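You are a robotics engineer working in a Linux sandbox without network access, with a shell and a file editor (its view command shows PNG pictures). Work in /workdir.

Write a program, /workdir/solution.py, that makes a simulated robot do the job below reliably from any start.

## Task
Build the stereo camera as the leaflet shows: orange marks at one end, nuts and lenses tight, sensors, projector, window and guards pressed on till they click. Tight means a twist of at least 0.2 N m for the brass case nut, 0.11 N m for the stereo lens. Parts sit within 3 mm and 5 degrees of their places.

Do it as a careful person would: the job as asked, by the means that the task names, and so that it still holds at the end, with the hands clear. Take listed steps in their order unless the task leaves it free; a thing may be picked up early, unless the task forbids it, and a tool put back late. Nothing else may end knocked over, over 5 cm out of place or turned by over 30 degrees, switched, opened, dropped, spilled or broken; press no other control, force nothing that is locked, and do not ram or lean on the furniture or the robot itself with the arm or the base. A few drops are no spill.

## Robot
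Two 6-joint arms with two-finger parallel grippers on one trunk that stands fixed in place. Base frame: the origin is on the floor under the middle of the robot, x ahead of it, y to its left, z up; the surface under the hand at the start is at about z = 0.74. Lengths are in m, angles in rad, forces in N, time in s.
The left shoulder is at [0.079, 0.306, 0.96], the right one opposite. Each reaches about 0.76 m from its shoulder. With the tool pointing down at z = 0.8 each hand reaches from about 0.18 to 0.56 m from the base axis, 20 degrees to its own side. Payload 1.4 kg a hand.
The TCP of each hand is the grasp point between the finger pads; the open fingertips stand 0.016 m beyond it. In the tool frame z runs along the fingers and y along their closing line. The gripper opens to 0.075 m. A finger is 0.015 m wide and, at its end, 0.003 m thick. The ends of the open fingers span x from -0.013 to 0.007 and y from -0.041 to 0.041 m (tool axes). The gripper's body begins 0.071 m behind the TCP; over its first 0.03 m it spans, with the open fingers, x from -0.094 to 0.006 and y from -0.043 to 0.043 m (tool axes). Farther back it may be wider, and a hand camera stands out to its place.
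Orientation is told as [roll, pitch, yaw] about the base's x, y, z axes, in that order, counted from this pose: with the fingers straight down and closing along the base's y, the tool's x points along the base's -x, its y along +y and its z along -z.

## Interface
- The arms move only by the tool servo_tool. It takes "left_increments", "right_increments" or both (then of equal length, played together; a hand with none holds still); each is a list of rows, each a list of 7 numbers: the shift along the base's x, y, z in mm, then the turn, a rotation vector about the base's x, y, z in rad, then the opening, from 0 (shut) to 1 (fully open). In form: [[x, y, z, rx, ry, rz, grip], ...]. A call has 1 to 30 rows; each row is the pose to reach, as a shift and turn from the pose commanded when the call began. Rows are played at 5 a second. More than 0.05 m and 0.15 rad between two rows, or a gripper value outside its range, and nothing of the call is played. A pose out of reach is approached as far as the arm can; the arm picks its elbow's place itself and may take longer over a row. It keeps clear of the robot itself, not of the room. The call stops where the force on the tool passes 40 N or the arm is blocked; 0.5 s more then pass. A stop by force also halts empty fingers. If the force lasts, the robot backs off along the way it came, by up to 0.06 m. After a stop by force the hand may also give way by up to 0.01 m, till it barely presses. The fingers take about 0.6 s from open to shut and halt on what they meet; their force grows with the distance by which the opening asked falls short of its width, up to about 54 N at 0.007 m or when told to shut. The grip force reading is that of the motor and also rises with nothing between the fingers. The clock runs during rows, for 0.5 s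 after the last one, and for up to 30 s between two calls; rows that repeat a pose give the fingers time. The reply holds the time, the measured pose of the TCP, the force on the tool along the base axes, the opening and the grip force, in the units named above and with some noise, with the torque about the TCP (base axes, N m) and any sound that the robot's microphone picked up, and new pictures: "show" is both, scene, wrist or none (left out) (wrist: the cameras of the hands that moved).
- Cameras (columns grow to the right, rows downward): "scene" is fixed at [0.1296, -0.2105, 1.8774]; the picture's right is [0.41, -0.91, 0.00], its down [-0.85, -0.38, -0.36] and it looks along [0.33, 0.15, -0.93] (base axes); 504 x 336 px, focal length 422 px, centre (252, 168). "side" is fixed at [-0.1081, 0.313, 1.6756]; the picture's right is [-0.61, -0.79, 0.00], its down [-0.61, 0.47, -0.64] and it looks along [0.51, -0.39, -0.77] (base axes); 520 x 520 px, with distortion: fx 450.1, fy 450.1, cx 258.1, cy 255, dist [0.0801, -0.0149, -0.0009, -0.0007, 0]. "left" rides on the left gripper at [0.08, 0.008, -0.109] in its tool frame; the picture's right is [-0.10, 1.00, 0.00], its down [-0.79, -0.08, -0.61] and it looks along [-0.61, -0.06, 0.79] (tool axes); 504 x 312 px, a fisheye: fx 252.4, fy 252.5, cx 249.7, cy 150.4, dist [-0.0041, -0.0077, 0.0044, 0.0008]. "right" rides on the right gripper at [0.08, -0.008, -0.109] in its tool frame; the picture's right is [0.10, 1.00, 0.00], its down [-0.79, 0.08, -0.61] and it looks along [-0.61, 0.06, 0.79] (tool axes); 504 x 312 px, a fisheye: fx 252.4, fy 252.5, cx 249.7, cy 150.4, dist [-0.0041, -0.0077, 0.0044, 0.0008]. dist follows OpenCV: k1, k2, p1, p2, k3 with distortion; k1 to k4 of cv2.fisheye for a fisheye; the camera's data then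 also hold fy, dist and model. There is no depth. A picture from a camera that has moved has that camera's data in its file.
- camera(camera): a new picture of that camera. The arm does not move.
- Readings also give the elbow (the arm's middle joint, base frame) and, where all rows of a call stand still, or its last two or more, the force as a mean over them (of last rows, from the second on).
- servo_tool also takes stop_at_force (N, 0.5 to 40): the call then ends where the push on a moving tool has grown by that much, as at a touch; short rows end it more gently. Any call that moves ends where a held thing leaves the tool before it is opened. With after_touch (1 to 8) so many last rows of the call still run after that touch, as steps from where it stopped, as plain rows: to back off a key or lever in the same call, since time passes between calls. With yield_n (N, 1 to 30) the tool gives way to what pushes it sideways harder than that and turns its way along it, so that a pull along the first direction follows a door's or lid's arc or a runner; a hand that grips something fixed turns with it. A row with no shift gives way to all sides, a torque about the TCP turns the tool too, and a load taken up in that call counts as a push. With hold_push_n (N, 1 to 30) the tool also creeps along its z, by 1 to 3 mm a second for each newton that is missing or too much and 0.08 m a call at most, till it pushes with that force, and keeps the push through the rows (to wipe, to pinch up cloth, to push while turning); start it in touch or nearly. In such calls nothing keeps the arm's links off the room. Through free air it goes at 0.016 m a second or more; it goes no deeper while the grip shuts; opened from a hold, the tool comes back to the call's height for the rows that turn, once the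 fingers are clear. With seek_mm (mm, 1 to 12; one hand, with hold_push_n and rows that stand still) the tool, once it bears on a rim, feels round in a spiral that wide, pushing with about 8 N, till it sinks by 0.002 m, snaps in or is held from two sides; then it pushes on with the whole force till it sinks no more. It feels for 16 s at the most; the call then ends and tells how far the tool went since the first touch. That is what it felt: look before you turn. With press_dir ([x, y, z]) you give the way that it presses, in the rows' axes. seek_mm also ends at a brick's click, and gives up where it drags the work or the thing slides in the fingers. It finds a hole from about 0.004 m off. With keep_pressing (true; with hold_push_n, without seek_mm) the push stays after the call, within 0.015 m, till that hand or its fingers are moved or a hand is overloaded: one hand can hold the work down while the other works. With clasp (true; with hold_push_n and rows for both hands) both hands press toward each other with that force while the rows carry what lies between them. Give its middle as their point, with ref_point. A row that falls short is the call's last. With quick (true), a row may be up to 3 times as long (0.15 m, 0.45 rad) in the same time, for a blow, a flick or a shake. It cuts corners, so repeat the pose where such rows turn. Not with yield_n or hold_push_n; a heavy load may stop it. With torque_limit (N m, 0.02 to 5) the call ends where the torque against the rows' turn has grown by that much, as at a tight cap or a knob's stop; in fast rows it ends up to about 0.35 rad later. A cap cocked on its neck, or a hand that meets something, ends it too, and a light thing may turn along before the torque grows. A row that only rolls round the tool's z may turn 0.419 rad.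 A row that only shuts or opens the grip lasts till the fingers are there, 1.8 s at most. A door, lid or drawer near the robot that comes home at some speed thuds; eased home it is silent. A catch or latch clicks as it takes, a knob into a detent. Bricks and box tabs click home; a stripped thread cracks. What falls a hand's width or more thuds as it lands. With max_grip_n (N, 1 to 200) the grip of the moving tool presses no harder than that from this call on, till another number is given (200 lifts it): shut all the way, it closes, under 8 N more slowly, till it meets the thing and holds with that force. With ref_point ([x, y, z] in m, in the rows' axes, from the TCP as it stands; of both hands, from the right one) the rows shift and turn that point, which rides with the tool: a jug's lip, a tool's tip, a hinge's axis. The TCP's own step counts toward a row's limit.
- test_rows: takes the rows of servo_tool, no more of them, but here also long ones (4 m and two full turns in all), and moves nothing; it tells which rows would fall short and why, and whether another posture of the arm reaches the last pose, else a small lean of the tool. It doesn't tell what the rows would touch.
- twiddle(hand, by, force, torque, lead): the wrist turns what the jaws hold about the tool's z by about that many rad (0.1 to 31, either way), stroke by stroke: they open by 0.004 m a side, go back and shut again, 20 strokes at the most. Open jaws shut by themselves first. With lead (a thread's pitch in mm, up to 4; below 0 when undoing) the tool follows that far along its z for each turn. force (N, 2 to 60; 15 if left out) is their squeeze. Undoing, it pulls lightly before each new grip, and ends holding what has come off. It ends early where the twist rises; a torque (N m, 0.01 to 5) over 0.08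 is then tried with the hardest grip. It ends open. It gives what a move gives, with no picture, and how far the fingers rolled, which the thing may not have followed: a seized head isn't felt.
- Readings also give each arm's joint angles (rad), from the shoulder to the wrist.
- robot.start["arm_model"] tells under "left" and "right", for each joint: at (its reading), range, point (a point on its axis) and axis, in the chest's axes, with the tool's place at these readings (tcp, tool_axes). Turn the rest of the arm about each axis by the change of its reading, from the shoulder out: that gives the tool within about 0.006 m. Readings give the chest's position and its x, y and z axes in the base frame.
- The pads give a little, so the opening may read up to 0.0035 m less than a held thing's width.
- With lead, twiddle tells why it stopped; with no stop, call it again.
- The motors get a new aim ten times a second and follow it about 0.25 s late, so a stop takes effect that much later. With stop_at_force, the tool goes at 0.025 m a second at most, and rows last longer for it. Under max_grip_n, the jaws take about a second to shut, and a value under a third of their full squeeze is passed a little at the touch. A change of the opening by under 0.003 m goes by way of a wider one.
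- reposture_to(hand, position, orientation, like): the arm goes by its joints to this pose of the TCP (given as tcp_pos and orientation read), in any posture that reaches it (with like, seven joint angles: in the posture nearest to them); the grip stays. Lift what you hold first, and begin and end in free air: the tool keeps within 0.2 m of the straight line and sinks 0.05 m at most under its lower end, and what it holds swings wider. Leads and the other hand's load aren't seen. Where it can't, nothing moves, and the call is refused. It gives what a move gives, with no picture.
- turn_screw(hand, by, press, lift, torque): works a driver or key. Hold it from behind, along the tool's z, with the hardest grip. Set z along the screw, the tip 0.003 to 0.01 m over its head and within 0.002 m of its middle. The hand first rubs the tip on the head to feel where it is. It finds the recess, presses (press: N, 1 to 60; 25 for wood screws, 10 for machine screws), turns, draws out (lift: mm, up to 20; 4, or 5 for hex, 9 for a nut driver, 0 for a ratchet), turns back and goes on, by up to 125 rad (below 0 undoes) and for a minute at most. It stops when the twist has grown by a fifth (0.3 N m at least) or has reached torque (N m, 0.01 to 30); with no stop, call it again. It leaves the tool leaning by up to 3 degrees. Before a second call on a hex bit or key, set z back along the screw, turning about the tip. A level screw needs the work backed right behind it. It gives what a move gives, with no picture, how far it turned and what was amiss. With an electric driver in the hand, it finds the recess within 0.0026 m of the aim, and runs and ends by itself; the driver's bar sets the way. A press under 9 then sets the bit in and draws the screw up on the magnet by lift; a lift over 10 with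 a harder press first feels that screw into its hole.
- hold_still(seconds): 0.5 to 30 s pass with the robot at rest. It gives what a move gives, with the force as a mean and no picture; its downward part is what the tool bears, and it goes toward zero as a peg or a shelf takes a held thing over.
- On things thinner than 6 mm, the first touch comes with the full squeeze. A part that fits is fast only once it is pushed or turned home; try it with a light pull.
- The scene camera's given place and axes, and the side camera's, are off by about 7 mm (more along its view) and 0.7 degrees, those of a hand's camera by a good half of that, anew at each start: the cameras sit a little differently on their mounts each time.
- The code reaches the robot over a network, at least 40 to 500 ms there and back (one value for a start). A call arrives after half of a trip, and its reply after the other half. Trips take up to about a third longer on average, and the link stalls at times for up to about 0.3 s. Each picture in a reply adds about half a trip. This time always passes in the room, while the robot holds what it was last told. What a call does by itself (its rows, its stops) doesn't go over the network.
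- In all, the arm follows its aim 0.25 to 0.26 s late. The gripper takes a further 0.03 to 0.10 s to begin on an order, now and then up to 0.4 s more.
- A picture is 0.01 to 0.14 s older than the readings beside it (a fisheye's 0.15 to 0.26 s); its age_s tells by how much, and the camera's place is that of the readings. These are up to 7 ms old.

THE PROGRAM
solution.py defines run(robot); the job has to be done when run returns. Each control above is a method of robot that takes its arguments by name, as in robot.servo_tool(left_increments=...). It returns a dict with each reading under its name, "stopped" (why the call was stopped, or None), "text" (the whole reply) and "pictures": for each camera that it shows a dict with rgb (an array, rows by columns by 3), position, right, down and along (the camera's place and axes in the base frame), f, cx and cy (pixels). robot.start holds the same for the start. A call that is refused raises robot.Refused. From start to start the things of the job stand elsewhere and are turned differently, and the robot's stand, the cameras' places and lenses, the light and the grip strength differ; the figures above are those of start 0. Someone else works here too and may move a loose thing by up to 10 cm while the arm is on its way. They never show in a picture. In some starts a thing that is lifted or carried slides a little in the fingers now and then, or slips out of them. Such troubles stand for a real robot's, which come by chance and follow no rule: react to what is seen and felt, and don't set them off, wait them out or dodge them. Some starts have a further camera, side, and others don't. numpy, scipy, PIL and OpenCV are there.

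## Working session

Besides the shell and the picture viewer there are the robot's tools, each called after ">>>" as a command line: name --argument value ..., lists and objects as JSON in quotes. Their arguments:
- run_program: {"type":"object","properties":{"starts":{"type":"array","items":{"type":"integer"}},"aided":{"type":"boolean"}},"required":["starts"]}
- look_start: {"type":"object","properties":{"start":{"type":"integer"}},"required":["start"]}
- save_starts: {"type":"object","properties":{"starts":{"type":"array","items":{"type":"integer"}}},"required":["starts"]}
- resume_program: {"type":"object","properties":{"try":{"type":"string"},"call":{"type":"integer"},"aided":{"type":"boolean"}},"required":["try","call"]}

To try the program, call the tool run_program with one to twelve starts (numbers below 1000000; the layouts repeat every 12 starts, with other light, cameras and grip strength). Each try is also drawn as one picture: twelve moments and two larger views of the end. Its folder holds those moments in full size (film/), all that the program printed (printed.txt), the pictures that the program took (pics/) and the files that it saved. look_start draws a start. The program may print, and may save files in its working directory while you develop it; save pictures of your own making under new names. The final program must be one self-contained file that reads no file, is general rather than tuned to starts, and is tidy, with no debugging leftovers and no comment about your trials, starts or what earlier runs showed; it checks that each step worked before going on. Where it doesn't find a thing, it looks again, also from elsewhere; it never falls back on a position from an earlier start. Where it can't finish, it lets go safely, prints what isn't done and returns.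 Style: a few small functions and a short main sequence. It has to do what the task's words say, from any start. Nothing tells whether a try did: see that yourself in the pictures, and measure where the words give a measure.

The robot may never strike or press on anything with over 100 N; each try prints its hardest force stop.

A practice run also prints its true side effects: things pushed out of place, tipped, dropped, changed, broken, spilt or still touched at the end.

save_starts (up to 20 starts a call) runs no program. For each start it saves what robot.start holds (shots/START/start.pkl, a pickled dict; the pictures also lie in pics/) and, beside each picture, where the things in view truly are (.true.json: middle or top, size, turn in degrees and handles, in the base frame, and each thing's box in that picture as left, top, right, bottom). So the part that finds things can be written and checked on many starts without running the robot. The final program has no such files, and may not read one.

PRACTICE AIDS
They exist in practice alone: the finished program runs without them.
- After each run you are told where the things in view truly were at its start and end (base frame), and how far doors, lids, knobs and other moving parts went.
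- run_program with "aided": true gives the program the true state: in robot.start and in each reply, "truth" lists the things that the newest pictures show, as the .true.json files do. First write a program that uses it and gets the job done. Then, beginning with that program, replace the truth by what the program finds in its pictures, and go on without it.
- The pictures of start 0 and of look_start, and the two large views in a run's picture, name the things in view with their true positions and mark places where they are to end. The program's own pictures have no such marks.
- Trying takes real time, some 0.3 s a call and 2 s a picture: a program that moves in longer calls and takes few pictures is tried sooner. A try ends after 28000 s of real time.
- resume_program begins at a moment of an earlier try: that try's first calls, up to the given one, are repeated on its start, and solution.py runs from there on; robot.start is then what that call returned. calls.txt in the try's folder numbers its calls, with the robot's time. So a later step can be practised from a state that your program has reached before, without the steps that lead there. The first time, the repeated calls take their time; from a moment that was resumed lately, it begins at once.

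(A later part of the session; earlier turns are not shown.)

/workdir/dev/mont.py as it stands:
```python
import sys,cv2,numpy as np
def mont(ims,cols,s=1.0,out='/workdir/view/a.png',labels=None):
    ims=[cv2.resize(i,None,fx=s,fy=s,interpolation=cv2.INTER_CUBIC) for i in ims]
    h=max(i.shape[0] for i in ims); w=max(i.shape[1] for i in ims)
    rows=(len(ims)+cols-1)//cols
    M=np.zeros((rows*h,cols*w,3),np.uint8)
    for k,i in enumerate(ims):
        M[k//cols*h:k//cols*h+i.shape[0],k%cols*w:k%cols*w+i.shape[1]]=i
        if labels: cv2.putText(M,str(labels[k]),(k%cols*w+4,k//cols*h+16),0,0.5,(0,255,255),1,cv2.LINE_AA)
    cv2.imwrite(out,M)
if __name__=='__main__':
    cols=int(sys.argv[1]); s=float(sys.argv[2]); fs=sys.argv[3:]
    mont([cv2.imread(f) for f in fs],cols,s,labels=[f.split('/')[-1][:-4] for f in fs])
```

```bash
cd /workdir; cat dev/src/h_job.py; cat dev/dbg.py dev/lg.sh dev/mk.sh dev/calls.py
```

```text
# ---------------------------------------------------------------- picking up and setting down

STOP_YAWS = {"board": range(0, 360, 15), "shell": range(0, 360, 15), "sensor": [0, 30, 60]}


def pick_up(cell, carry):
    """Takes a loose thing from the table and lifts it."""
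    _, thing, arm, grip, taking, _ = carry

    def over(up):
        return shifted(thing.pose @ taking, UP * up)

    planned, top = thing.pose, thing.model.height - grip.tips
    arm.opening = grip.width + 16 * MM
    cell.visit(arm, over(HOVER))
    if not cell.scan(arm).get(thing) or thing not in cell.things:
        cell.forget(thing)
        raise Moved(f"the {thing.kind} is no longer where it lay")
    if np.linalg.norm(thing.position - planned[:3, 3]) > 0.02 or clearance(hand_points(grip.width + 5 * MM), over(0), cell.others(thing)) < 0:
        raise Moved(f"the {thing.kind} doesn't lie as it seemed to")
    arm.opening = min(FULL_OPENING, roomy_opening(over(0), grip.width, cell.others(thing)))
    arm.glide(over(top + 0.012), rest=3, look=True)
    if cell.look(arm).get(thing) is False:
        cell.forget(thing)
        raise Moved(f"the {thing.kind} is no longer where it lay")
    arm.settle(lambda: over(top + 0.006), 1.5 * MM)
    arm.nudge(difference(arm.pose, over(0.005)))
    arm.nudge(difference(arm.pose, over(0)), rest=3, look=True)
    cell.look(arm)
    arm.settle(lambda: over(0), 2 * MM, 2)
    arm.set_opening(0, 3, max_grip_n=200)
    if abs(arm.width + MM - grip.width) > 3 * MM:
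        arm.set_opening(grip.width + 16 * MM, 2)
        cell.forget(thing)
        raise Trouble(f"the fingers didn't close on the {thing.kind}")
    arm.hold(thing, taking, carry.leaving)
    arm.glide(shifted(arm.pose, UP * 0.04), speed=0.07, rest=3, look=True)
    cell.look(arm)


def let_go(cell, arm, base):
    """Opens round the held thing, which then rests on the base (None for the table), and lifts the hand clear."""
    thing, opening = arm.held, roomy_opening(arm.pose, arm.held_width + MM, cell.others(arm.held))
    arm.held = None
    arm.glide(arm.pose, rest=1)
    thing.hand_to(base)
    thing.loosen(spread(1, 15))
    arm.set_opening(opening, 3)
    arm.glide(shifted(arm.pose, UP * 0.05), rest=3, look=True)


def set_down(cell, arm, place):
    """Puts the held thing on the table."""
    thing = arm.held

    def over(up):
        return shifted(place, UP * up) @ inverse(thing.local)

    cell.visit(arm, over(HOVER))
    cell.scan(arm)
    if clearance(thing.model.footprint, place, cell.others(thing)) < 5 * MM:
        raise Moved("something lies where the part was to be set down")
    arm.glide(over(0.015), rest=3, look=True)
    cell.look(arm)
    arm.glide(over(0), speed=0.04, push=2.5, rest=3)
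    rested = upright([*thing.position[:2], TABLE_Z], yaw_of(thing.pose))
    let_go(cell, arm, None)
    thing.put(None, rested, on_table(3, 30, rested))
    if cell.look(arm).get(thing) is False:
        cell.forget(thing)


def put_aside(cell, arm):
    """Sets the held thing down at a near free place."""
    for _ in range(3):
        places = cell.free_places(arm.held, range(0, 360, 15))
        tools = places @ inverse(arm.held.local)
        value = merit(arm, tools, arm.held_width + 12 * MM, cell.others(arm.held)) - np.linalg.norm(tools[:, :3, 3] - arm.pose[:3, 3], axis=1)
        with contextlib.suppress(Moved):
            return set_down(cell, arm, places[value.argmax()])
    raise Trouble("there is no place to set the part down")


def fetch(cell, kind, seat):
    """Gets a part of this kind into a hand that can take it to the seat, by way of a stop on the table if need be."""
    swing = max(seat.step.turns)
    for _ in range(8):
        cell.survey(lambda: cell.loose(kind), cell.scan)
        if not cell.loose(kind):
            raise Trouble(f"no {kind} is to be seen")
        options = [Holds(cell.arms, thing, cell.others(thing)) for thing in cell.loose(kind)]
        carry, holds = max(((holds.carry_to(seat.pose, swing), holds) for holds in options), key=lambda pair: pair[0].merit)
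        value, place = holds.stopover(cell.free_places(carry.thing, STOP_YAWS.get(kind, [0])), seat.pose, swing) if carry.merit < 0.3 else (-9, None)
        direct = carry.merit + 0.15 > value
        if max(value, carry.merit) < -0.15:
            cell.forget(carry.thing)
            continue
        try:
            if direct:
                pick_up(cell, carry)
                return carry.arm
            carry = holds.carry_to(place)
            pick_up(cell, carry)
            set_down(cell, carry.arm, place)
        except Moved:
            if carry.arm.held:
                put_aside(cell, carry.arm)
    raise Trouble(f"the {kind} can't be picked up")


# ---------------------------------------------------------------- fitting a part

# A part's seat lies at x and z on its base; the part goes in from `entry` above it (mm). Pushes are in N, torques in N m.
Step = collections.namedtuple("Step", "kind base x z entry turns clicks torque", defaults=([0], False, None))
WIGGLE, SWEEP = [0, 0.12, -0.12, 0.12, 0], np.arange(-0.85, 0.9, 0.14)
STEPS = [
    Step("board", "plate", 0, 17.3, 42.7),
    *[Step("sensor", "board", e * LENS_X, 1.7, 5.6, [0, 0.05, -0.05, 0.05, 0], True) for e in ENDS],
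    Step("projector", "board", 0, 1.7, 5.6, SWEEP, True),
    *[Step("spacer", "plate", e * STUD_X, 19.3, 40.7, WIGGLE) for e in ENDS],
    Step("shell", "plate", 0, 14.3, 20),
    *[Step("nut", "plate", e * STUD_X, 44.5, 15.5, WIGGLE, torque=0.2) for e in ENDS],
    *[Step("lens", "shell", e * LENS_X, 32.6, 5.4, WIGGLE, torque=0.11) for e in ENDS],
    Step("window", "shell", 0, 25.7, 4.8, WIGGLE, True),
    *[Step("guard", "shell", e * LENS_X, 30.5, 41, WIGGLE, True) for e in ENDS],
]
THREAD_LENGTH = {"nut": 5.3 * MM, "lens": 2.6 * MM}
AIM_OFFSETS = np.array([[0, 0], [0, 0], [0, 0], [1, 0], [-1, 0], [0, 1], [0, -1], [0, 0], [1, 1], [-1, -1], [1, -1], [-1, 1]]) * MM


class Seat:
    """The place of one step's part on what is built so far."""

    def __init__(self, cell, step):
        self.step, self.base, self.entry = step, cell.the(step.base), step.entry * MM
        self.local = upright([step.x * MM, 0, step.z * MM])
        self.holes = np.array([[e * STUD_X * MM, 0, 0] for e in ENDS]) * (step.kind in LONG_KINDS)

    @property
    def pose(self):
        return self.base.pose @ self.local

    def offsets(self, thing):
        """How far the thing's holes are from their places."""
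        return apply(inverse(self.pose) @ thing.pose, self.holes) - self.holes

    def height(self, thing):
        return self.offsets(thing)[:, 2].max()

    def tool(self, thing, up, turn=0.0, aside=(0, 0)):
        """Where the hand holds the thing this high over the seat."""
        return self.pose @ upright([*aside, up], turn) @ inverse(thing.local)


def try_entry(cell, arm, seat, turns, aside):
    """Lines the held part up just over the seat, lands it lightly, and twists it there. Returns whether it sank in."""
    thing, entry = arm.held, seat.entry
    arm.glide(seat.tool(thing, entry + 0.008, turns[0], aside))
    arm.glide(seat.tool(thing, entry + 0.003, turns[0], aside), rest=3, look=True)
    cell.look(arm)
    arm.settle(lambda: seat.tool(thing, entry + 0.004, turns[0], aside), 0.6 * MM if len(turns) > 1 else MM, 7, apply(thing.local, seat.holes))
    start = seat.offsets(thing)[:, 2].mean()
    bias = difference(arm.command_for(seat.tool(thing, start, turns[0], aside)), arm.command) * [1, 1, 0, 1, 1, 1]

    def command(up, turn, push):
        return stepped(arm.command_for(seat.tool(thing, up, turn, aside), push), bias)

    path = [command(up, turns[0], 0) for up in np.linspace(start, entry - MM, 4)[1:]] + [command(entry - MM, turns[0], push) for push in (1, 2, 3)]
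    for turn in [*turns[1:], None]:
        arm.play(path + path[-1:] * 2, look=True)
        cell.look(arm)
        if seat.height(thing) < entry - 1.8 * MM or arm.clicked or turn is None:
            break
        bias[:2] += 0.6 * (apply(seat.pose, [*aside, 0]) - thing.position)[:2]
        path = straight(arm.command, command(entry - MM, turn, 2.5), 1, 0.06)
    return seat.height(thing) < entry - 1.8 * MM or arm.clicked


def push_home(cell, arm, seat):
    """Slides the entered part down and presses it, harder and harder if it is to click. Returns whether it is down."""
    thing, step = arm.held, seat.step
    turn = yaw_of(inverse(seat.pose) @ thing.pose) if step.kind not in ("sensor", *LONG_KINDS) else 0
    rest = THREAD_LENGTH.get(step.kind, 0)
    if seat.height(thing) > rest + 0.006:
        arm.glide(seat.tool(thing, rest + 0.002, turn), speed=0.03)
    for push in (5, 8, 12, 16, 20) if step.clicks else (2.5, 5):
        arm.glide(seat.tool(thing, rest, turn), speed=0.04, push=push, rest=3, look=True)
        cell.look(arm)
        down = seat.height(thing) < rest + 2.2 * MM
        if arm.clicked or down and not step.clicks:
            break
    arm.glide(seat.tool(thing, max(rest, seat.height(thing)), turn), speed=0.06, push=2, rest=1)
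    return down or arm.clicked


def insert(cell, arm, seat):
    """Brings the held part onto its seat and leaves it there."""
    thing = arm.held
    turns = [turn for turn in seat.step.turns if abs(turn) < 0.3 or ease(arm, seat.tool(thing, seat.entry + 0.008, turn)) > 0]
    cell.visit(arm, seat.tool(thing, HOVER if seat.entry > 0.016 else 0.04))
    cell.look(arm)
    arm.clicked = False
    for count, aside in enumerate(AIM_OFFSETS):
        if try_entry(cell, arm, seat, turns, aside) and push_home(cell, arm, seat):
            return let_go(cell, arm, seat.base)
        if count and len(turns) < len(seat.step.turns):
            let_go(cell, arm, None)
            raise Moved(f"the {thing.kind} has to be taken anew to be turned farther")
        turns.reverse()
    raise Trouble(f"the {thing.kind} doesn't go onto its seat")


def screw_down(cell, thing, torque):
    """Turns a nut or lens, stroke by stroke, until it resists with this torque. Returns how far the hand turned it."""
    arm, tilt, first, last = widest_stroke(cell.arms, thing, cell.others(thing))
    grip, turned = GRIPS[thing.kind][0], 0.0

    def at(yaw):
        return shifted(grip.tool(yaw, tilt), thing.position)

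    arm.opening = grip.width + 9 * MM
    cell.visit(arm, shifted(at(first), UP * 0.04))
    cell.look(arm)
    arm.glide(at(first), rest=3, look=True)
    while turned < 60:
        cell.look(arm)
        arm.settle(lambda: at(first), 3 * MM, 2)
        arm.set_opening(0, 1, max_grip_n=50 if thing.kind == "nut" else 35)
        yaws = np.linspace(first, last, 1 + math.ceil((first - last) / 0.135))
        if abs(arm.width + MM - grip.width) < 4 * MM:
            arm.follow(map(at, yaws[1:]), push=3 if turned < 5 else 1.5, rest=1, torque_limit=torque)
        turned += first - stance_of(arm.hand, arm.pose)[3]
        thing.loosen(spread([0.1, 0.1, 1], 1))
        slipped = abs(arm.width + MM - grip.width) > 4 * MM
        if slipped or arm.adrift:
            arm.set_opening(grip.width + 9 * MM, 2, max_grip_n=200)
            if slipped:
                raise Trouble(f"the fingers didn't hold the {thing.kind}")
            return turned
        arm.glide(arm.pose)
        arm.opening = grip.width + 9 * MM
        arm.play([arm.command] + [arm.command_for(at(yaw)) for yaw in [*yaws[::-2], first, first]], quick=True, look=True, max_grip_n=200)
    raise Trouble(f"the {thing.kind} turns without getting tight")


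def tighten(cell, thing, seat):
    """Screws the part down until, taken anew, it hardly yields to well over its torque."""
    for _ in range(6):
        if screw_down(cell, thing, seat.step.torque + 0.1) < 0.7 and seat.height(thing) < 1.8 * MM:
            return
    raise Trouble(f"the {thing.kind} doesn't get tight")


def is_seated(cell, arm, thing, seat, spare=0.0):
    """Whether the part is seen on its seat; the hand looks from other sides if it isn't seen at first."""
    stance = stance_of(arm.hand, arm.pose)
    for change in ([0, 0, 0.03, 0.5, 0], [0, 0, 0.03, -0.5, 0], None):
        if cell.look(arm).get(thing):
            offsets = seat.offsets(thing)
            return np.abs(offsets[:, :2]).max() < 3 * MM and offsets[:, 2].max() < spare + 2.5 * MM
        if change:
            cell.visit(arm, pose_of(raised(arm, stance + change, 0)))
    return False


def place_part(cell, seat):
    arm = fetch(cell, seat.step.kind, seat)
    thing = arm.held
    insert(cell, arm, seat)
    if not is_seated(cell, arm, thing, seat, THREAD_LENGTH.get(thing.kind, 0)):
        thing.hand_to(None)
        raise Trouble(f"the {thing.kind} doesn't sit on its seat")
    return thing


def persist(cell, action, *arguments):
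    """Does something, and begins it anew with empty hands after a mishap."""
    for tries_left in range(4, -1, -1):
        try:
            return action(cell, *arguments)
        except Trouble:
            free_hands(cell)
            if not tries_left:
                raise


def fit(cell, step):
    """Carries out one step of the leaflet."""
    seat = Seat(cell, step)
    thing = persist(cell, place_part, seat)
    if step.torque:
        persist(cell, tighten, thing, seat)


def free_hands(cell):
    for arm in cell.arms:
        if arm.held:
            with contextlib.suppress(Slipped):
                put_aside(cell, arm)
        for thing in cell.things[:]:
            if thing.parent is arm:
                cell.forget(thing)


def run(robot):
    cell, steps = Cell(robot), list(STEPS)
    try:
        cell.get_bearings()
        while steps:
            fit(cell, steps[0])
            steps.pop(0)
    except (Trouble, robot.Refused) as trouble:
        print(f"Stopped, as {trouble}. Not fitted: {', '.join(step.kind for step in steps)}.")
    for arm in cell.arms:
        cell.park(arm)


# ======== development only
import pickle, time, sys, traceback
np.set_printoptions(precision=1, suppress=True, linewidth=200)
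LOG = open('log.txt', 'w', buffering=1)
def say(*a): print(f"#{len(REC.log) - 1} {REC.clock:.0f}s", *a, file=LOG)
def tell(*a, **k): say(*a); BRIEF.append(' '.join(map(str, a)))
BRIEF = []
class Rec:
    def __init__(s, robot):
        s.r = robot; s.log = [('start', {}, {**robot.start, 'pictures': {c: {a: b for a, b in p.items() if a != 'rgb'} for c, p in (robot.start.get('pictures') or {}).items()}}, {})]
        s.start = robot.start; s.Refused = robot.Refused; s.cell = None; s.truth = robot.start.get('truth'); s.clock = 0; s.truth_at = 0; s.plate_true = None
    def __getattr__(s, n):
        f = getattr(s.r, n)
        def g(**k):
            t0 = time.time(); o = f(**k); s.log.append((n, k, {**o, 'pictures': {c: {a: b for a, b in p.items() if a != 'rgb'} for c, p in (o.get('pictures') or {}).items()}}, dict(wall=(t0, time.time()), cpu=time.process_time())))
            s.clock = o.get('clock', s.clock)
            if o.get('pictures') and 'truth' in o:
                s.truth = o['truth']; s.truth_at = len(s.log) - 1
                for t in s.truth:
                    if t['name'].endswith('plate'): s.plate_true = truthT(t); s.plate_true[2, 3] = TABLE_Z
            keys = ('clock', 'left', 'right', 'chest', 'stops so far')
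            extra = [l for l in o.get('text', '').split('\n') if l.strip() and (not l.startswith(keys) or 'reach' in l)]
            if o.get('stopped') or extra: say('   !!', o.get('stopped'), ' | '.join(extra)[:300])
            if o.get('stopped') and not ('torque_limit' in k and 'torque' in o['stopped']) or o.get('heard') and 'snap' not in o['heard']: BRIEF.append(f"#{len(s.log)-1}!{str(o.get('stopped'))[:30]}/{o.get('heard')}")
            return o
        return g
    def note(s, **k): s.log[-1][3].update(k)
    def save(s): pickle.dump(s.log, open('log.pkl', 'wb'))
def truthT(t): return upright([*t['centre'][:2], t['foot_top_z'][0]], math.radians(t['yaw']))
def truth_of(thing):
    c = [t for t in REC.truth or [] if t['name'].split()[-1] == thing.kind]
    if not c: return None
    t = min(c, key=lambda t: np.linalg.norm(np.array(t['centre']) - thing.position))
    return t if np.linalg.norm(np.array(t['centre']) - thing.position) < .08 else None
def tr(thing):
    t = truth_of(thing); p = REC.plate_true
    if t is None or p is None: return 'T?' if REC.truth else ''
    l = apply(inverse(p), np.array([*t['centre'][:2], t['foot_top_z'][0]])) * 1000
    return f"T[{l[0]:.0f} {l[1]:.0f} {l[2]:.0f} y{math.degrees(wrapped(math.radians(t['yaw']) - yaw_of(p))):.0f} t{t['tilt']}]"
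def bel(thing):
    p = REC.cell.the('plate'); l = inverse(p.pose) @ thing.pose if p else thing.pose
    return f"{thing.kind} B[{l[0,3]*1000:.1f} {l[1,3]*1000:.1f} {l[2,3]*1000:.1f} y{math.degrees(yaw_of(l)):.1f} t{math.degrees(lean_of(l)):.1f}]{tr(thing)}"
def state(arm):
    o = arm.reply; h = arm.hand; d = difference(arm.reading, arm.command)[:3] * 1000; s = stance_of(h, arm.pose)
    return f"{h[0]}({s[0]:.3f} {s[1]:.3f} {s[2]:.3f} y{math.degrees(s[3]):.0f} t{math.degrees(s[4]):.0f}) lag{d.round(1)} F{np.array(o[h+'_wrist_force'])} Mz{o[h+'_wrist_torque'][2]:.2f} w{o[h+'_gripper_width']*1000:.1f}"
def wrap(owner, name):
    def deco(f):
        old = owner[name] if isinstance(owner, dict) else getattr(owner, name)
        def g(*a, **k): return f(old, *a, **k)
        owner.__setitem__(name, g) if isinstance(owner, dict) else setattr(owner, name, g)
    return deco
G = globals(); MATCHES = []
@wrap(Match, '__init__')
def _(old, m, *a): old(m, *a); MATCHES[:] = [m]
@wrap(G, 'recognise')
def _(old, picture, thing, things):
    r = old(picture, thing, things); m = MATCHES[0]
    if r is not None:
        REC.log[-1][3].setdefault('matches', []).append(dict(kind=thing.kind, hand=picture.camera.parent.hand, T=m.T, expected=m.expected, score=m.score, count=m.count, ok=r, pixels=getattr(m, 'pixels', np.zeros((0, 2))).astype(np.float32), agrees=getattr(m, 'agrees', np.zeros(0, bool)), held=thing.parent is picture.camera.parent, mount=picture.camera.local))
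    return r
@wrap(Cell, '__init__')
def _(old, cell, robot): REC.cell = cell; old(cell, robot)
@wrap(Cell, 'look')
def _(old, cell, arm, *a):
    found = old(cell, arm, *a); ms = REC.log[-1][3].get('matches', [])
    REC.note(hand=arm.hand, pose=arm.pose.copy(), camera=arm.camera.pose.copy(), things=[(t.kind, t.pose.copy(), getattr(t.parent, 'kind', getattr(t.parent, 'hand', None))) for t in cell.things], where=sys._getframe(2).f_code.co_name)
    say('  look', sys._getframe(2).f_code.co_name, state(arm), bel(arm.held or FOCUS[0]) if arm.held or FOCUS[0] in cell.things else '', ' '.join(f"{m['kind'][:3]}{'*' * m['held']}{'' if m['ok'] else '!'}{m['score']*100:.0f}/{m['count']}" for m in ms))
    return found
FOCUS = [None]
@wrap(Cell, 'admit')
def _(old, cell, kind, match): t = old(cell, kind, match); say('admit', bel(t), t.position[:2].round(3).tolist()); return t
@wrap(Cell, 'forget')
def _(old, cell, thing):
    if thing in cell.things: say('forget', bel(thing), sys._getframe(2).f_code.co_name)
    old(cell, thing)
@wrap(Cell, 'get_bearings')
def _(old, cell):
    old(cell); n = collections.Counter(t.kind for t in cell.things)
    tell(f'found@{REC.clock:.0f}s', {k: n[k] for k in COUNTS if n[k] != COUNTS[k]} or 'all')
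@wrap(Arm, 'calibrate_camera')
def _(old, arm): old(arm); say('calibrate', arm.hand, arm.calibrated, round(MATCHES[0].score, 2))
@wrap(G, 'pick_up')
def _(old, cell, c):
    FOCUS[0] = c.thing; say('PICK', bel(c.thing), c.arm.hand, f'merit {c.merit:.2f} grip x{c.grip.x*1000:.0f}'); old(cell, c); say('picked', state(c.arm), bel(c.thing)); BRIEF.append(c.thing.kind[:3] + ':' + c.arm.hand[0])
@wrap(G, 'set_down')
def _(old, cell, arm, place): say('SET DOWN', place[:2, 3].round(3).tolist(), round(math.degrees(yaw_of(place)))); BRIEF.append('>'); old(cell, arm, place)
@wrap(G, 'try_entry')
def _(old, cell, arm, seat, *a): r = old(cell, arm, seat, *a); say('entry', r, a[-1] * 1000); BRIEF[-1] += '+' if r else '-'; return r
@wrap(G, 'push_home')
def _(old, cell, arm, seat): r = old(cell, arm, seat); say('home', r, 'click' * arm.clicked); BRIEF[-1] += 'c' if arm.clicked else 'h' if r else 'x'; return r
@wrap(G, 'is_seated')
def _(old, cell, arm, thing, *a): r = old(cell, arm, thing, *a); say('SEATED', r, bel(thing)); BRIEF[-1] += '' if r else '?'; return r
@wrap(G, 'screw_down')
def _(old, cell, thing, torque): r = old(cell, thing, torque); say('SCREWED', round(r, 2), bel(thing)); BRIEF[-1] += f' T{r:.1f}'; return r
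@wrap(Trouble, '__init__')
def _(old, e, *a): old(e, *a); tell(f'<#{len(REC.log)-1} {a[0]}>')
@wrap(G, 'run')
def _(old, robot):
    global REC
    REC = Rec(robot); t0 = time.time()
    try: old(REC)
    except BaseException: traceback.print_exc(file=LOG); raise
    finally: REC.save(); print(' '.join(BRIEF)[:1500], f'| {REC.clock:.0f}s, wall {time.time()-t0:.0f}, cpu {time.process_time():.0f}')
#!/bin/bash
# lg.sh run from to [grep -v pattern]
awk -v a=$2 -v b=$3 '{n=substr($1,2)+0} n>=a && n<=b' /workdir/runs/$1*/log.txt | grep -v "${4:-^$}" | sed 's/   look / /; s/\[ */[/g; s/  */ /g' | cut -c1-${W:-230}
#!/bin/bash
cd /workdir; cat dev/src/[a-y]_*.py dev/dbg.py "$@" > solution.py; python -c "import ast;ast.parse(open('solution.py').read())"
import sys,pickle,glob,numpy as np
np.set_printoptions(precision=2,suppress=True,linewidth=200)
L=pickle.load(open(glob.glob(f'/workdir/runs/{sys.argv[1]}*')[0]+'/log.pkl','rb'))
for i in range(int(sys.argv[2]),min(len(L),int(sys.argv[3]))):
    n,k,o,notes=L[i]
    h='left' if 'left_increments' in k else 'right'
    if n!='servo_tool': print(i,n,k);continue
    r=np.array(k[h+'_increments'])
    print(i,h[0],len(r),r[-1].round(2),{a:b for a,b in k.items() if 'incr' not in a and a!='show'},np.array(o[h+'_tcp_pos'])*1000,'F',o[h+'_wrist_force'],'M',o[h+'_wrist_torque'],'w',round(o[h+'_gripper_width']*1000,1),'g',o[h+'_grasp_force'],o.get('heard') or '',(o['stopped'] or '')[:60], *(['J',o[h+'_joint angles']] if len(sys.argv)>4 else []))
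```

```bash
cd /workdir; for s in 60 61 62 63 64 65 66 67 68 69 70 71; do echo "== $s"; head -c 900 runs/018_start$s/printed.txt | head -3; done; ls runs/018_start60; cat dev/core.py | head -80
```

```text
== 60
Stopped, as no board is to be seen. Not fitted: board, sensor, sensor, projector, spacer, spacer, shell, nut, nut, lens, lens, window, guard, guard.
found@118s all boa:l------------ <#91 the board doesn't go onto its seat> > boa:r+h? <#118 the board doesn't sit on its seat> <#120 the board is no longer where it lay> <#152 no board is to be seen> <#184 no board is to be seen> <#216 no board is to be seen> | 751s, wall 623, cpu 145
== 61
found@139s all boa:l------------ <#125 the board doesn't go onto its seat> > boa:l+h sen:l+c sen:l+c pro:l+c spa:l+h spa:l+h she:r+h nut:l+h T38.0 T0.1 nut:l+h T38.2 T0.1 len:l+h T18.7 T0.1 len:r+h T19.3 T0.0 win:l+x+x---------- <#756 the window doesn't go onto its seat> > win:l+c gua:r+ #812!stopped in row 8 (right hand):/None #813!stopped in row 27 (right hand)/snapc gua:r+c | 2106s, wall 2100, cpu 116
== 62
Stopped, as the lens can't be picked up. Not fitted: lens, window, guard, guard.
found@165s all <#37 the board is no longer where it lay> boa:l+h sen:r+c sen:r+c pro:r-+c spa:r+h spa:r+h she:r+h nut:l+h T38.2 T0.1 <#303 the fingers didn't close on the nut> nut:r+h T38.2 T0.1 <#404 the lens is no longer where it lay> len:r+h T18.9 T0.1 <#463 the lens is no longer where it lay> <#473 the lens is no longer where it lay> <#482 the lens is no longer where it lay> <#492 the lens is no longer where it lay> <#502 the lens is no longer where it lay> <#511 the lens is no longer where it lay> <#512 the lens is no longer where it lay> <#522 the lens is no longer where it lay> <#522 the lens can't be picked up> <#531 the lens is no longer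 where it lay> <#541 the lens is no longer where it lay> <#550 the lens is no longer where it lay> <#551 the lens is no longer where it lay> <#561 the lens is no lon== 63
Stopped, as there is no room to turn the nut. Not fitted: nut, lens, lens, window, guard, guard.
found@122s all boa:l > boa:l+h sen:l+c sen:r+c pro:l+c spa:l+h spa:r+h she:r > she:r+h nut:l+h T38.1 T0.1 nut:r+h T38.1 <#398 there is no room to turn the nut> <#398 there is no room to turn the nut> <#398 there is no room to turn the nut> <#398 there is no room to turn the nut> <#398 there is no room to turn the nut> | 967s, wall 1006, cpu 70
== 64
Stopped, as there is no room to turn the nut. Not fitted: nut, lens, lens, window, guard, guard.
found@103s all boa:l > boa:l------------ <#128 the board doesn't go onto its seat> > boa:l+h sen:l+c sen:l+c pro:l---+c spa:l+h spa:r+h she:r+h nut:l+h T38.0 T0.1 <#438 the nut is no longer where it lay> nut:l+h T38.0 <#518 there is no room to turn the nut> <#518 there is no room to turn the nut> <#518 there is no room to turn the nut> <#518 there is no room to turn the nut> <#518 there is no room to turn the nut> | 1386s, wall 1298, cpu 81
== 65
found@90s all boa:l > boa:l+h sen:l+c sen:l+c pro:l---+c spa:l+h spa:r-+h she:r > she:r+h nut:l+h T38.0 T0.1 nut:l+h T38.4 T0.1 len:r+h <#492 the fingers didn't hold the lens> T19.3 T0.2 len:r+h T18.9 T0.0 win:l+c gua:r+c gua:r+c | 1710s, wall 1697, cpu 97
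== 66
Stopped, as the nut can't be picked up. Not fitted: nut, lens, lens, window, guard, guard.
found@102s all boa:l+h sen:l+c sen:l+c pro:l > pro:r+c spa:l+h spa:l+h she:r+h? <#196 the shell doesn't sit on its seat> she:r+x+h nut:l+h T37.9 T0.1 nut:r #322!stopped in row 9 (right hand):/None <#322 the nut slipped out of the fingers> <#339 the nut is no longer where it lay> <#347 the nut is no longer where it lay> <#356 the nut is no longer where it lay> <#371 the nut is no longer where it lay> <#386 the nut is no longer where it lay> <#400 the nut is no longer where it lay> <#408 the nut is no longer where it lay> <#423 the nut is no longer where it lay> <#423 the nut can't be picked up> <#432 the nut is no longer where it lay> <#447 the nut is no longer where it lay> <#462 the nut is no longer where it lay> <#470 the nut is no longer where it lay> <#485 the nut is no longer where it lay> <#5== 67
Stopped, as no shell is to be seen. Not fitted: shell, nut, nut, lens, lens, window, guard, guard.
found@144s all boa:l-+h sen:l+c sen:l+c pro:l+c spa:l+h spa:l+h she:r #188!stopped in row 5 (right hand):/None <#188 the shell slipped out of the fingers> <#225 the right arm doesn't get where it should> <#268 the right arm doesn't get where it should> <#277 the right arm doesn't get where it should> #314!stopped in row 16 (right hand)/None #315!stopped in row 2 (right hand):/None #316!stopped in row 9 (right hand):/None <#319 no shell is to be seen> | 1042s, wall 846, cpu 179
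== 68
found@146s all boa:l > boa:r-+h sen:r+c sen:r-+c pro:l > pro:r+c spa:l+h spa:r+h she:r+h nut:l+h T38.1 T0.1 <#321 the nut is no longer where it lay> nut:r------------ <#457 the nut doesn't go onto its seat> > nut:r--+h T38.2 T0.1 len:r+h T18.9 T0.1 <#630 the lens is no longer where it lay> <#649 the lens is no longer where it lay> <#667 the lens is no longer where it lay> <#669 the lens is no longer where it lay> <#688 the lens is no longer where it lay> <#707 the lens is no longer where it lay> <#726 the lens is no longer where it lay> <#745 the lens is no longer where it lay> <#745 the lens can't be picked up> <#764 the lens is no longer where it lay> <#783 the lens is no longer where it lay> <#801 the lens is no longer where it lay> <#803 the lens is no longer where it lay> len:r+h T18.9 T0.0 win:r+c gua:r+c gua:r+c | 2491s, wall 2304, cpu 233
== 69
Stopped, as there is no room to turn the nut. Not fitted: nut, lens, lens, window, guard, guard.
found@146s all boa:l+h sen:r+c sen:r+c pro:l > pro:r+c spa:r+h spa:l+h she:r-+h nut:l+h T38.1 T0.1 nut:r+h T38.1 <#386 there is no room to turn the nut> <#386 there is no room to turn the nut> <#386 there is no room to turn the nut> <#386 there is no room to turn the nut> <#386 there is no room to turn the nut> | 944s, wall 991, cpu 66
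== 70
Stopped, as the lens can't be picked up. Not fitted: lens, window, guard, guard.
found@102s all boa:l > boa:l------------ <#100 the board doesn't go onto its seat> > boa:r-+h? <#130 the board doesn't sit on its seat> boa:r+h sen:l+c sen:l+c pro:l-+c spa:l+h spa:r+h she:r-+h nut:l+h T38.0 T0.1 nut:l+h T38.2 T0.1 len:r+h T18.9 T0.1 <#552 the lens is no longer where it lay> <#553 the lens is no longer where it lay> <#563 the lens is no longer where it lay> <#572 the lens is no longer where it lay> <#582 the lens is no longer where it lay> <#601 the lens is no longer where it lay> <#611 the lens is no longer where it lay> <#629 the lens is no longer where it lay> <#629 the lens can't be picked up> <#648 the lens is no longer where it lay> <#658 the lens is no longer where it lay> <#668 the lens is no longer where it lay> <#677 the lens is no longer where it lay> <#679 the lens is no longer w== 71
found@128s {'sensor': 3} boa:l > boa:l+h sen:l+c sen:r+c pro:l+c spa:l+h spa:l+h she:r > she:r+h? <#211 the shell doesn't sit on its seat> she:l-+h nut:l+h T38.1 T0.1 nut:l+h T38.0 T0.2 len:r+h T19.1 T0.1 len:r+h T18.9 T0.1 win:r+c gua:r+c gua:r+c | 1538s, wall 1582, cpu 99
calls.txt
film
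film.png
log.pkl
log.txt
pics
printed.txt
solution.py
import glob
for _f in sorted(glob.glob('/workdir/dev/src/[a-y]_*.py')): exec(compile(open(_f).read(),_f,'exec'))
import pickle,sys
sys.path.insert(0,'/workdir/dev')
from mont import mont
np.set_printoptions(precision=2,suppress=True,linewidth=200)
def draw(pic,ms,s=2):
    im=cv2.resize(pic.rgb[...,::-1].copy(),None,fx=s,fy=s,interpolation=cv2.INTER_CUBIC)
    for m in ms:
        if not hasattr(m,'pixels'): continue
        for u,g in zip(m.pixels,m.agrees): cv2.circle(im,tuple(((u+.5)*s*16-8).round().astype(int)),12,(0,255,0) if g else (0,0,255),-1,cv2.LINE_AA,4)
    c,_=cv2.findContours(cv2.resize(pic.hidden,None,fx=s,fy=s),cv2.RETR_LIST,cv2.CHAIN_APPROX_NONE);cv2.drawContours(im,c,-1,(255,128,0),1)
    return im
def Tof(o,h): return pose(Rotation.from_euler('xyz',o[h+'_orientation']).as_matrix()@TOOL_DOWN,o[h+'_tcp_pos'])
def camT(p):
    U,_,V=np.linalg.svd(np.array([p['right'],p['down'],p['along']],float).T);return pose(U@V,p['position'])
def truthT(t): return upright([*t['centre'][:2],t['foot_top_z'][0]],math.radians(t['yaw']))
class LazyPic(dict):
    def __missing__(s,k):
        if k=='rgb': return cv2.imread(s['file'])[...,::-1].copy()
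        raise KeyError(k)
def load(run):
    run=glob.glob(f'/workdir/runs/{run}*')[0]; L=pickle.load(open(run+'/log.pkl','rb'))
    for cam in ('left','right','scene','side'):
        fs=sorted(glob.glob(f'{run}/pics/*_{cam}.png'),key=lambda f:int(f.split('/')[-1].split('_')[0]))
        es=[e[2]['pictures'] for e in L if cam in (e[2].get('pictures') or {})]
        if len(fs)!=len(es): print('count differs',cam,len(fs),len(es))
        for p,f in zip(es[::-1],fs[::-1]): p[cam]=LazyPic(p[cam],file=f)
    return L
def commands(L):
    """per call: hand, rows as poses, reading"""
    C={h:read_pose(L[0][2],h) for h in SIDE};out={}
    for i,(n,k,o,notes) in enumerate(L):
        if n!='servo_tool': continue
        h='left' if 'left_increments' in k else 'right'
        Ts=[stepped(C[h],np.array(r[:6])*[MM,MM,MM,1,1,1]) for r in k[h+'_increments']]
        out[i]=(h,[C[h]]+Ts,read_pose(o,h))
        C[h]=read_pose(o,h) if o['stopped'] or 'out of reach' in o['text'] else Ts[-1]
    return out
```

```bash
cd /workdir; dev/lg.sh 018_start60 20 130 | head -90
```

```text
#20 88s scan_long l(0.399 0.301 0.948 y0 t-0) lag[-0.3 0.9 1.7] F[4.6 -0.6 0.9] Mz0.03 w75.0 pla99/506 boa88/323 pro100/49 win85/62 sen96/72 sen100/46 nut100/80 spa98/58
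#20 88s admit nut B[-153.0 -133.6 0.0 y88.8 t0.0]T[-153 -134 0 y159 t0] [0.332, 0.038]
#21 93s scan_long l(0.402 0.399 0.948 y-69 t-8) lag[-0.3 1.7 1.7] F[1.4 -0.5 -0.2] Mz0.02 w75.0 boa96/106 nut100/83 spa89/40
#23 102s scan_long r(0.499 -0.202 0.950 y22 t12) lag[0.8 1.1 -0.7] F[-3.3 -0.6 -1.1] Mz-0.02 w75.2 pla98/395 she97/571 boa71/203 pro90/79 sen100/75 sen100/64 nut93/84 spa100/33
#24 108s scan_long r(0.448 -0.141 0.917 y-68 t-8) lag[0.8 0.7 2.4] F[3. 0.1 1. ] Mz0.07 w75.2 pla93/301 win!59/17 spa81/48
#24 108s admit window B[8.0 -73.0 0.0 y88.9 t0.0]T[8 -73 0 y115 t0] [0.396, -0.122]
#24 108s admit guard B[183.4 -0.4 0.0 y89.0 t0.0]T[183 0 0 y-142 t0] [0.472, -0.296]
#24 108s forget window B[8.0 -72.9 0.0 y94.1 t0.0]T[8 -73 0 y115 t0] scan
#25 113s scan_long r(0.398 -0.298 0.948 y-0 t-0) lag[0.6 -0.4 1.2] F[-0.5 0.7 0.1] Mz-0.02 w75.2 pla97/571 she98/393 gua76/155 win96/46 sen100/65 sen98/46 nut90/85 spa100/59 spa83/29
#25 113s admit lens B[195.1 -112.6 0.0 y89.1 t0.0]T[196 -108 0 y-22 t0] [0.357, -0.31]
#25 113s admit guard B[325.5 -14.5 0.0 y88.9 t0.0]T[325 -14 0 y-178 t0] [0.457, -0.439]
#26 118s scan_long r(0.400 -0.399 0.948 y69 t-8) lag[0.3 -1.1 1.9] F[2.6 0.8 0.6] Mz-0.02 w75.2 pla93/243 she98/588 gua65/127 gua85/161 len94/48 win98/50
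#26 118s admit lens B[295.6 -130.1 0.0 y89.2 t0.0]T[289 -134 0 y49 t0] [0.341, -0.411]
#26 118s found@118s all
#26 118s PICK board B[-362.3 158.8 0.0 y89.5 t0.0]T[-362 159 0 y89 t0] left merit 0.80 grip x-30
#28 128s scan_long l(0.579 0.253 0.821 y1 t36) lag[1.1 -1. -2.2] F[-2.7 0.8 0. ] Mz0.05 w44.0 board B[-362.4 158.8 0.0 y89.5 t0.0]T[-362 159 0 y89 t0] boa73/193 sen99/96
#29 130s pick_up l(0.584 0.251 0.792 y0 t37) lag[-2.3 -1.2 -5.3] F[-0.1 0.3 2. ] Mz0.03 w44.0 board B[-362.4 158.8 0.0 y89.4 t0.0]T[-362 159 0 y89 t0] boa75/186 sen100/48
#34 136s pick_up l(0.582 0.249 0.762 y0 t36) lag[-2. -0.9 -4.1] F[0.3 -0.1 0.5] Mz0.05 w44.0 board B[-362.5 158.9 0.0 y89.4 t0.0]T[-362 159 0 y89 t0] boa80/191 sen100/44
#36 140s pick_up l(0.579 0.249 0.796 y0 t35) lag[5.6 -0.1 9. ] F[-0.8 0.4 -1.6] Mz0.03 w27.2 board B[-361.1 155.8 33.7 y89.8 t0.8]T[-360 155 32 y90 t1] boa*76/118 sen100/84
#36 140s picked l(0.579 0.249 0.796 y0 t35) lag[5.6 -0.1 9. ] F[-0.8 0.4 -1.6] Mz0.03 w27.2 board B[-361.1 155.8 33.7 y89.8 t0.8]T[-360 155 32 y90 t1]
#38 148s insert l(0.465 -0.076 0.840 y-90 t36) lag[2.4 -0.9 0.9] F[-4.8 0.9 -1.6] Mz0.02 w27.2 board B[0.3 0.7 78.1 y0.2 t0.6]T[2 -3 77 y0 t0] pla97/35 boa*84/127 win82/60
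#40 151s try_entry l(0.467 -0.078 0.830 y-90 t36) lag[0.8 -0.4 -2.1] F[0.4 -0.2 0.1] Mz0.01 w27.2 board B[1.3 2.1 68.6 y0.1 t0.6]T[2 -3 67 y0 t0] pla100/33 boa*84/127 win86/66
#42 154s try_entry l(0.466 -0.077 0.823 y-90 t36) lag[-6.2 7.9 -15.3] F[2.9 -2.4 3.8] Mz0.06 w27.2 board B[0.9 0.7 61.2 y-0.1 t0.8]T[2 -4 60 y0 t0] pla!23/8 boa*87/129 win86/59
#42 154s entry False [0. 0.]
#44 157s try_entry l(0.464 -0.075 0.826 y-90 t36) lag[2.5 -2.7 2.5] F[-1.9 1.9 -0.6] Mz-0.02 w27.2 board B[-1.2 -0.7 63.6 y-0.0 t0.2]T[0 -5 61 y0 t1] pla!31/11 boa*78/119 win88/61
#46 160s try_entry l(0.470 -0.076 0.823 y-90 t36) lag[-5.6 7.2 -14.5] F[-2.1 1.8 2.3] Mz-0.01 w27.2 board B[1.3 3.7 61.0 y0.0 t1.0]T[1 -1 59 y0 t0] pla100/31 boa*87/127 win84/66
#46 160s entry False [0. 0.]
#48 163s try_entry l(0.467 -0.075 0.824 y-89 t36) lag[1. -1.7 3.4] F[2.2 -1.2 -1. ] Mz-0.02 w27.2 board B[-0.2 0.5 62.5 y0.1 t0.2]T[0 -4 60 y0 t1] pla!40/14 boa*85/129 win83/65
#49 165s try_entry l(0.468 -0.075 0.823 y-89 t36) lag[-6.4 7. -15.1] F[3.5 -1.6 3.3] Mz0.04 w27.2 board B[0.6 1.5 61.2 y0.0 t0.4]T[1 -3 60 y0 t0] pla!24/8 boa*88/130 win92/73
#49 165s entry False [0. 0.]
#51 168s try_entry l(0.467 -0.075 0.827 y-89 t36) lag[1.3 -2.6 1.4] F[-2.9 2.1 -0.4] Mz-0.02 w27.2 board B[0.0 0.4 64.8 y0.1 t0.3]T[0 -4 63 y0 t1] pla!38/13 boa*84/131 win90/69
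#52 170s try_entry l(0.468 -0.076 0.823 y-90 t36) lag[-6.5 6.2 -15. ] F[0. -0.3 3.4] Mz0.05 w27.2 board B[1.3 1.8 61.1 y-0.0 t0.3]T[1 -3 60 y0 t1] pla!29/10 boa*89/131 win86/67
#52 170s entry False [1. 0.]
#54 173s try_entry l(0.467 -0.074 0.824 y-90 t36) lag[0.4 -1.6 4. ] F[1.5 -1.4 -0.1] Mz0.00 w27.2 board B[-0.7 -0.1 61.9 y-0.2 t0.2]T[0 -5 60 y-1 t1] pla!40/14 boa*82/120 win86/68
#55 176s try_entry l(0.467 -0.075 0.823 y-90 t36) lag[-6.4 7.2 -15.3] F[-3.1 2.4 1.6] Mz-0.09 w27.2 board B[0.4 0.8 61.4 y-0.3 t0.3]T[1 -4 60 y-1 t0] pla!31/11 boa*86/126 win89/70
#55 176s entry False [-1. 0.]
#57 178s try_entry l(0.472 -0.071 0.828 y-89 t36) lag[1.4 -1.3 0.3] F[-1.7 0.8 0.2] Mz0.00 w27.2 board B[-0.1 2.7 66.5 y0.0 t0.4]T[1 -4 64 y-1 t1] pla100/33 boa*80/121 win88/68
#59 182s try_entry l(0.473 -0.070 0.824 y-89 t36) lag[-5.8 7. -15.5] F[-2.7 2.5 1.5] Mz0.03 w27.2 board B[0.2 3.1 62.0 y0.1 t0.6]T[1 -4 60 y-1 t0] pla100/32 boa*82/120 win89/68
#59 182s entry False [0. 1.]
#61 184s try_entry l(0.471 -0.070 0.825 y-89 t37) lag[-0.4 -1.6 3.3] F[1.7 -1.6 -0.2] Mz0.03 w27.2 board B[-0.8 1.3 63.7 y-0.3 t0.3]T[1 -6 60 y-1 t1] pla97/33 boa*72/113 win89/68
#65 190s try_entry l(0.469 -0.071 0.824 y-89 t36) lag[-8.3 6.1 -17. ] F[3.7 -2.1 3. ] Mz0.00 w27.2 board B[-1.5 -0.0 64.4 y-0.1 t0.7]T[1 -7 60 y0 t1] pla100/34 boa*56/89 win93/69
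#65 190s entry False [0. -1.]
#67 192s try_entry l(0.469 -0.071 0.826 y-89 t37) lag[1.1 -2.8 0.2] F[-1.8 1.6 -0.8] Mz-0.02 w27.2 board B[-1.0 0.5 65.8 y0.1 t0.4]T[2 -7 61 y0 t1] boa*56/87 win87/62
#70 197s try_entry l(0.470 -0.073 0.824 y-89 t37) lag[-7.4 5.3 -18.1] F[2.6 -2.3 4.8] Mz0.07 w27.2 board B[0.4 0.7 64.3 y-0.0 t0.3]T[3 -7 60 y0 t1] boa*57/88 win86/63
#70 197s entry False [0. 0.]
#72 200s try_entry l(0.471 -0.074 0.824 y-89 t37) lag[0.6 -1.5 1.5] F[3.6 -2.5 -0.6] Mz0.04 w27.2 board B[2.9 1.7 63.6 y0.0 t0.5]T[4 -6 60 y0 t1] boa*75/115 win79/61
#74 203s try_entry l(0.470 -0.073 0.824 y-89 t37) lag[-6.6 6.9 -17.3] F[2.9 -1.6 4.4] Mz-0.01 w27.2 board B[2.2 1.2 63.3 y-0.1 t0.6]T[4 -6 60 y0 t1] boa*79/120 win83/64
#74 203s entry False [1. 1.]
#76 206s try_entry l(0.468 -0.072 0.824 y-89 t37) lag[0.9 -0. 2.3] F[3.2 -2.7 0.1] Mz0.06 w27.2 board B[0.9 -1.0 63.5 y-0.2 t0.3]T[3 -9 60 y0 t1] pla100/36 boa*!46/70 win85/68
#81 212s try_entry l(0.469 -0.071 0.824 y-89 t37) lag[-4.7 8.1 -16.5] F[-0.3 -0.1 3. ] Mz0.04 w27.2 board B[-1.6 0.7 63.9 y-0.2 t0.4]T[1 -7 60 y0 t1] pla100/35 boa*56/85 win79/61
#81 212s entry False [-1. -1.]
#83 215s try_entry l(0.470 -0.073 0.827 y-89 t38) lag[-0.1 -2.3 -0.9] F[-0.5 0. -0.1] Mz-0.01 w27.2 board B[2.1 0.6 66.1 y-0.1 t0.3]T[3 -6 62 y0 t1] boa*81/123 win84/56
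#87 220s try_entry l(0.469 -0.072 0.824 y-88 t38) lag[-8.5 6.6 -16.8] F[2.9 -1.2 3.9] Mz0.03 w27.2 board B[0.5 0.4 63.3 y0.4 t0.8]T[2 -7 60 y0 t1] boa*78/122 win86/64
#87 220s entry False [1. -1.]
#89 223s try_entry l(0.468 -0.071 0.826 y-89 t37) lag[2.6 -1.8 0.9] F[-2.6 0.6 -0.3] Mz0.03 w27.2 board B[-1.8 0.1 65.8 y-0.0 t0.5]T[1 -8 61 y0 t1] pla100/36 boa*61/95 win84/54
#91 226s try_entry l(0.471 -0.072 0.824 y-89 t38) lag[-6. 7.2 -17.9] F[0.6 -0.4 3.4] Mz0.07 w27.2 board B[2.0 2.3 62.8 y-0.0 t0.5]T[3 -5 60 y0 t1] boa*81/127 win78/61
#91 226s entry False [-1. 1.]
#91 226s <#91 the board doesn't go onto its seat>
#91 226s SET DOWN [0.285, -0.127] -90
#92 231s scan_long l(0.282 -0.088 0.821 y-90 t37) lag[0.2 -2.9 -0.4] F[0. 0.6 0.9] Mz0.01 w27.2 board B[12.9 -188.7 59.0 y-1.6 t1.2]T[13 -189 58 y-1 t1] pla93/315 she94/229 boa*87/138 gua91/86 gua96/107 len82/68 win71/54 spa91/82
#93 234s set_down l(0.285 -0.091 0.780 y-90 t38) lag[-0. -1.7 -0.9] F[-0.8 0.4 0.1] Mz0.02 w27.2 board B[16.6 -185.3 18.6 y-1.6 t0.4]T[16 -186 19 y-1 t0] pla88/242 boa*90/142 win91/94 spa86/67
#97 240s set_down l(0.282 -0.086 0.808 y-90 t37) lag[0.6 -1.9 4.6] F[-0.6 0.4 -1.6] Mz0.00 w44.1 board B[12.5 -186.7 -0.0 y-1.6 t0.0]T[13 -187 0 y-1 t0] pla90/310 boa89/241 win70/57 spa92/81
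#97 240s PICK board B[12.5 -186.7 -0.0 y-1.6 t0.0]T[13 -187 0 y-1 t0] right merit 0.85 grip x30
#99 250s scan_long r(0.279 -0.157 0.818 y-0 t8) lag[2.4 0.9 0.1] F[-1.7 -1.1 0.7] Mz0.04 w31.1 board B[12.3 -187.1 0.0 y-1.4 t0.0]T[13 -187 0 y-1 t0] pla98/239 she93/227 boa75/299 gua93/149 len71/53 len64/57 pro98/64 sen98/91 sen1
#100 253s pick_up r(0.280 -0.154 0.788 y-0 t8) lag[-0.9 0.2 -1.1] F[0.8 -0.9 0.5] Mz0.00 w31.1 board B[12.3 -187.1 0.0 y-1.4 t0.0]T[13 -187 0 y-1 t0] pla100/112 boa72/284 len63/59 spa99/85
#104 258s pick_up r(0.278 -0.154 0.761 y0 t8) lag[-0.5 0.2 -0.8] F[0.7 -0.2 0.3] Mz0.05 w31.1 board B[12.3 -187.1 0.0 y-1.4 t0.0]T[13 -187 0 y-1 t0] pla96/52 boa67/298 len71/77 spa97/85
#106 262s pick_up r(0.276 -0.155 0.799 y0 t8) lag[1.6 1.6 2.5] F[-0.4 0.8 -2.1] Mz0.00 w15.1 board B[13.0 -189.0 38.1 y-1.4 t1.3]T[14 -189 37 y-1 t0] pla99/138 boa*66/294
#106 262s picked r(0.276 -0.155 0.799 y0 t8) lag[1.6 1.6 2.5] F[-0.4 0.8 -2.1] Mz0.00 w15.1 board B[13.0 -189.0 38.1 y-1.4 t1.3]T[14 -189 37 y-1 t0]
#107 265s insert r(0.463 -0.136 0.837 y2 t9) lag[2.2 -0.5 0.5] F[-3.8 -0.4 -1.3] Mz0.00 w15.1 board B[-2.0 -2.2 76.0 y0.1 t0.3]T[-2 -2 75 y0 t1] pla99/500 boa*64/282 gua92/195 sen100/112
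#109 268s try_entry r(0.465 -0.136 0.827 y1 t9) lag[0.7 -0.5 -1.9] F[0. 0.1 1.1] Mz-0.05 w15.1 board B[-1.4 0.4 66.6 y0.1 t0.4]T[-1 0 66 y0 t1] pla99/430 boa*67/300 gua94/199 sen100/112
#111 271s try_entry r(0.464 -0.138 0.815 y1 t8) lag[-2.9 -2.2 -2.1] F[-2.8 -0.2 -0.8] Mz0.00 w15.1 board B[0.4 -0.8 54.1 y-0.1 t0.3]T[1 -1 53 y0 t1] pla97/348 boa*70/293 gua93/196 sen100/112
#111 271s entry True [0. 0.]
#113 275s push_home r(0.465 -0.138 0.778 y1 t9) lag[-2.6 -1.9 -5.5] F[-1.6 0.4 0.6] Mz-0.01 w15.1 board B[0.9 -1.4 18.4 y-0.4 t1.0]T[1 -1 17 y0 t1] pla95/457 boa*56/193 gua87/169 win70/21 sen99/72
#114 277s push_home r(0.465 -0.138 0.778 y2 t8) lag[-6.2 -3.5 -13. ] F[-2.3 -0.2 2. ] Mz-0.03 w15.1 board B[0.6 -1.1 18.1 y-0.2 t0.6]T[1 0 17 y0 t0] pla95/466 boa*57/198 gua86/167 win70/21 sen97/72
#115 278s home True 
#118 282s is_seated r(0.463 -0.138 0.824 y2 t8) lag[1.8 0.7 3.9] F[0.8 -0.8 -1.6] Mz-0.02 w32.3 board B[1.2 -1.0 20.1 y-1.0 t2.3]T[1 0 17 y0 t0] pla90/461 boa62/186 gua93/197 sen100/112
#118 282s SEATED False board B[1.2 -1.0 20.1 y-1.0 t2.3]T[1 0 17 y0 t0]
#118 282s <#118 the board doesn't sit on its seat>
#118 282s PICK board B[1.2 -1.0 20.1 y-1.0 t2.3]T[1 0 17 y0 t0] right merit 0.86 grip x30
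#119 285s scan_long r(0.461 -0.140 0.838 y0 t23) lag[0.6 0.7 2.6] F[2.1 0. -1.4] Mz0.05 w32.3 board B[1.3 -1.5 19.7 y-1.0 t1.6]T[1 0 17 y0 t0] pla88/355 she87/359 boa64/211 gua90/189 gua76/19 sen100/112 sen98/86
#120 288s pick_up r(0.463 -0.139 0.811 y0 t24) lag[-1.2 0.4 -2.9] F[-0.1 -0.7 1.2] Mz-0.01 w32.3 board B[1.3 -1.5 19.7 y-1.0 t1.6]T[1 0 17 y0 t0] pla88/347 boa!52/226 gua86/184 sen100/77
#120 288s forget board B[1.3 -1.5 19.7 y-1.0 t1.6]T[1 0 17 y0 t0] pick_up
#120 288s <#120 the board is no longer where it lay>
#122 295s scan_long l(0.500 0.203 0.952 y-22 t12) lag[0. -1.6 -1.8] F[-3.7 0.8 -2.1] Mz0.04 w75.0 pla77/436 win93/64 sen100/100 sen100/82 spa86/30
#123 302s scan_long l(0.450 0.143 0.922 y69 t-8) lag[0.4 -2.8 -2.3] F[-3.2 1.5 -1. ] Mz-0.01 w75.0 pla100/24 pro96/111 sen100/112 nut100/69 spa100/56
#124 308s scan_long l(0.402 0.298 0.949 y-0 t-0) lag[-0. 0.8 1.6] F[2.7 -0.9 0.5] Mz-0.01 w75.0 pla80/423 pro100/37 win86/63 sen97/74 sen100/45 nut100/81 nut96/88 spa97/57
#125 314s scan_long l(0.400 0.398 0.948 y-69 t-9) lag[0. 1.8 1.6] F[2.6 -0.3 1.3] Mz0.07 w75.0 nut100/83 spa91/40
#127 323s scan_long r(0.501 -0.204 0.952 y22 t12) lag[-0.4 1.4 -1.5] F[-4.5 -0.7 -2. ] Mz-0.02 w74.8 pla85/335 she97/584 pro90/77 sen100/75 sen100/64 nut96/89 spa94/33
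#128 330s scan_long r(0.450 -0.140 0.917 y-68 t-8) lag[0.4 0.6 2.8] F[3.6 1.2 0.3] Mz0.00 w74.8 pla73/227 gua76/158 gua86/25 win69/18 spa79/46
#129 336s scan_long r(0.400 -0.297 0.949 y-0 t-0) lag[0.6 -1.3 1.1] F[2.3 0. 1.4] Mz-0.01 w74.8 pla85/499 she97/377 gua71/145 gua85/175 len100/20 win96/46 sen100/65 sen96/46 nut89/84 spa100/59 spa86/30
```

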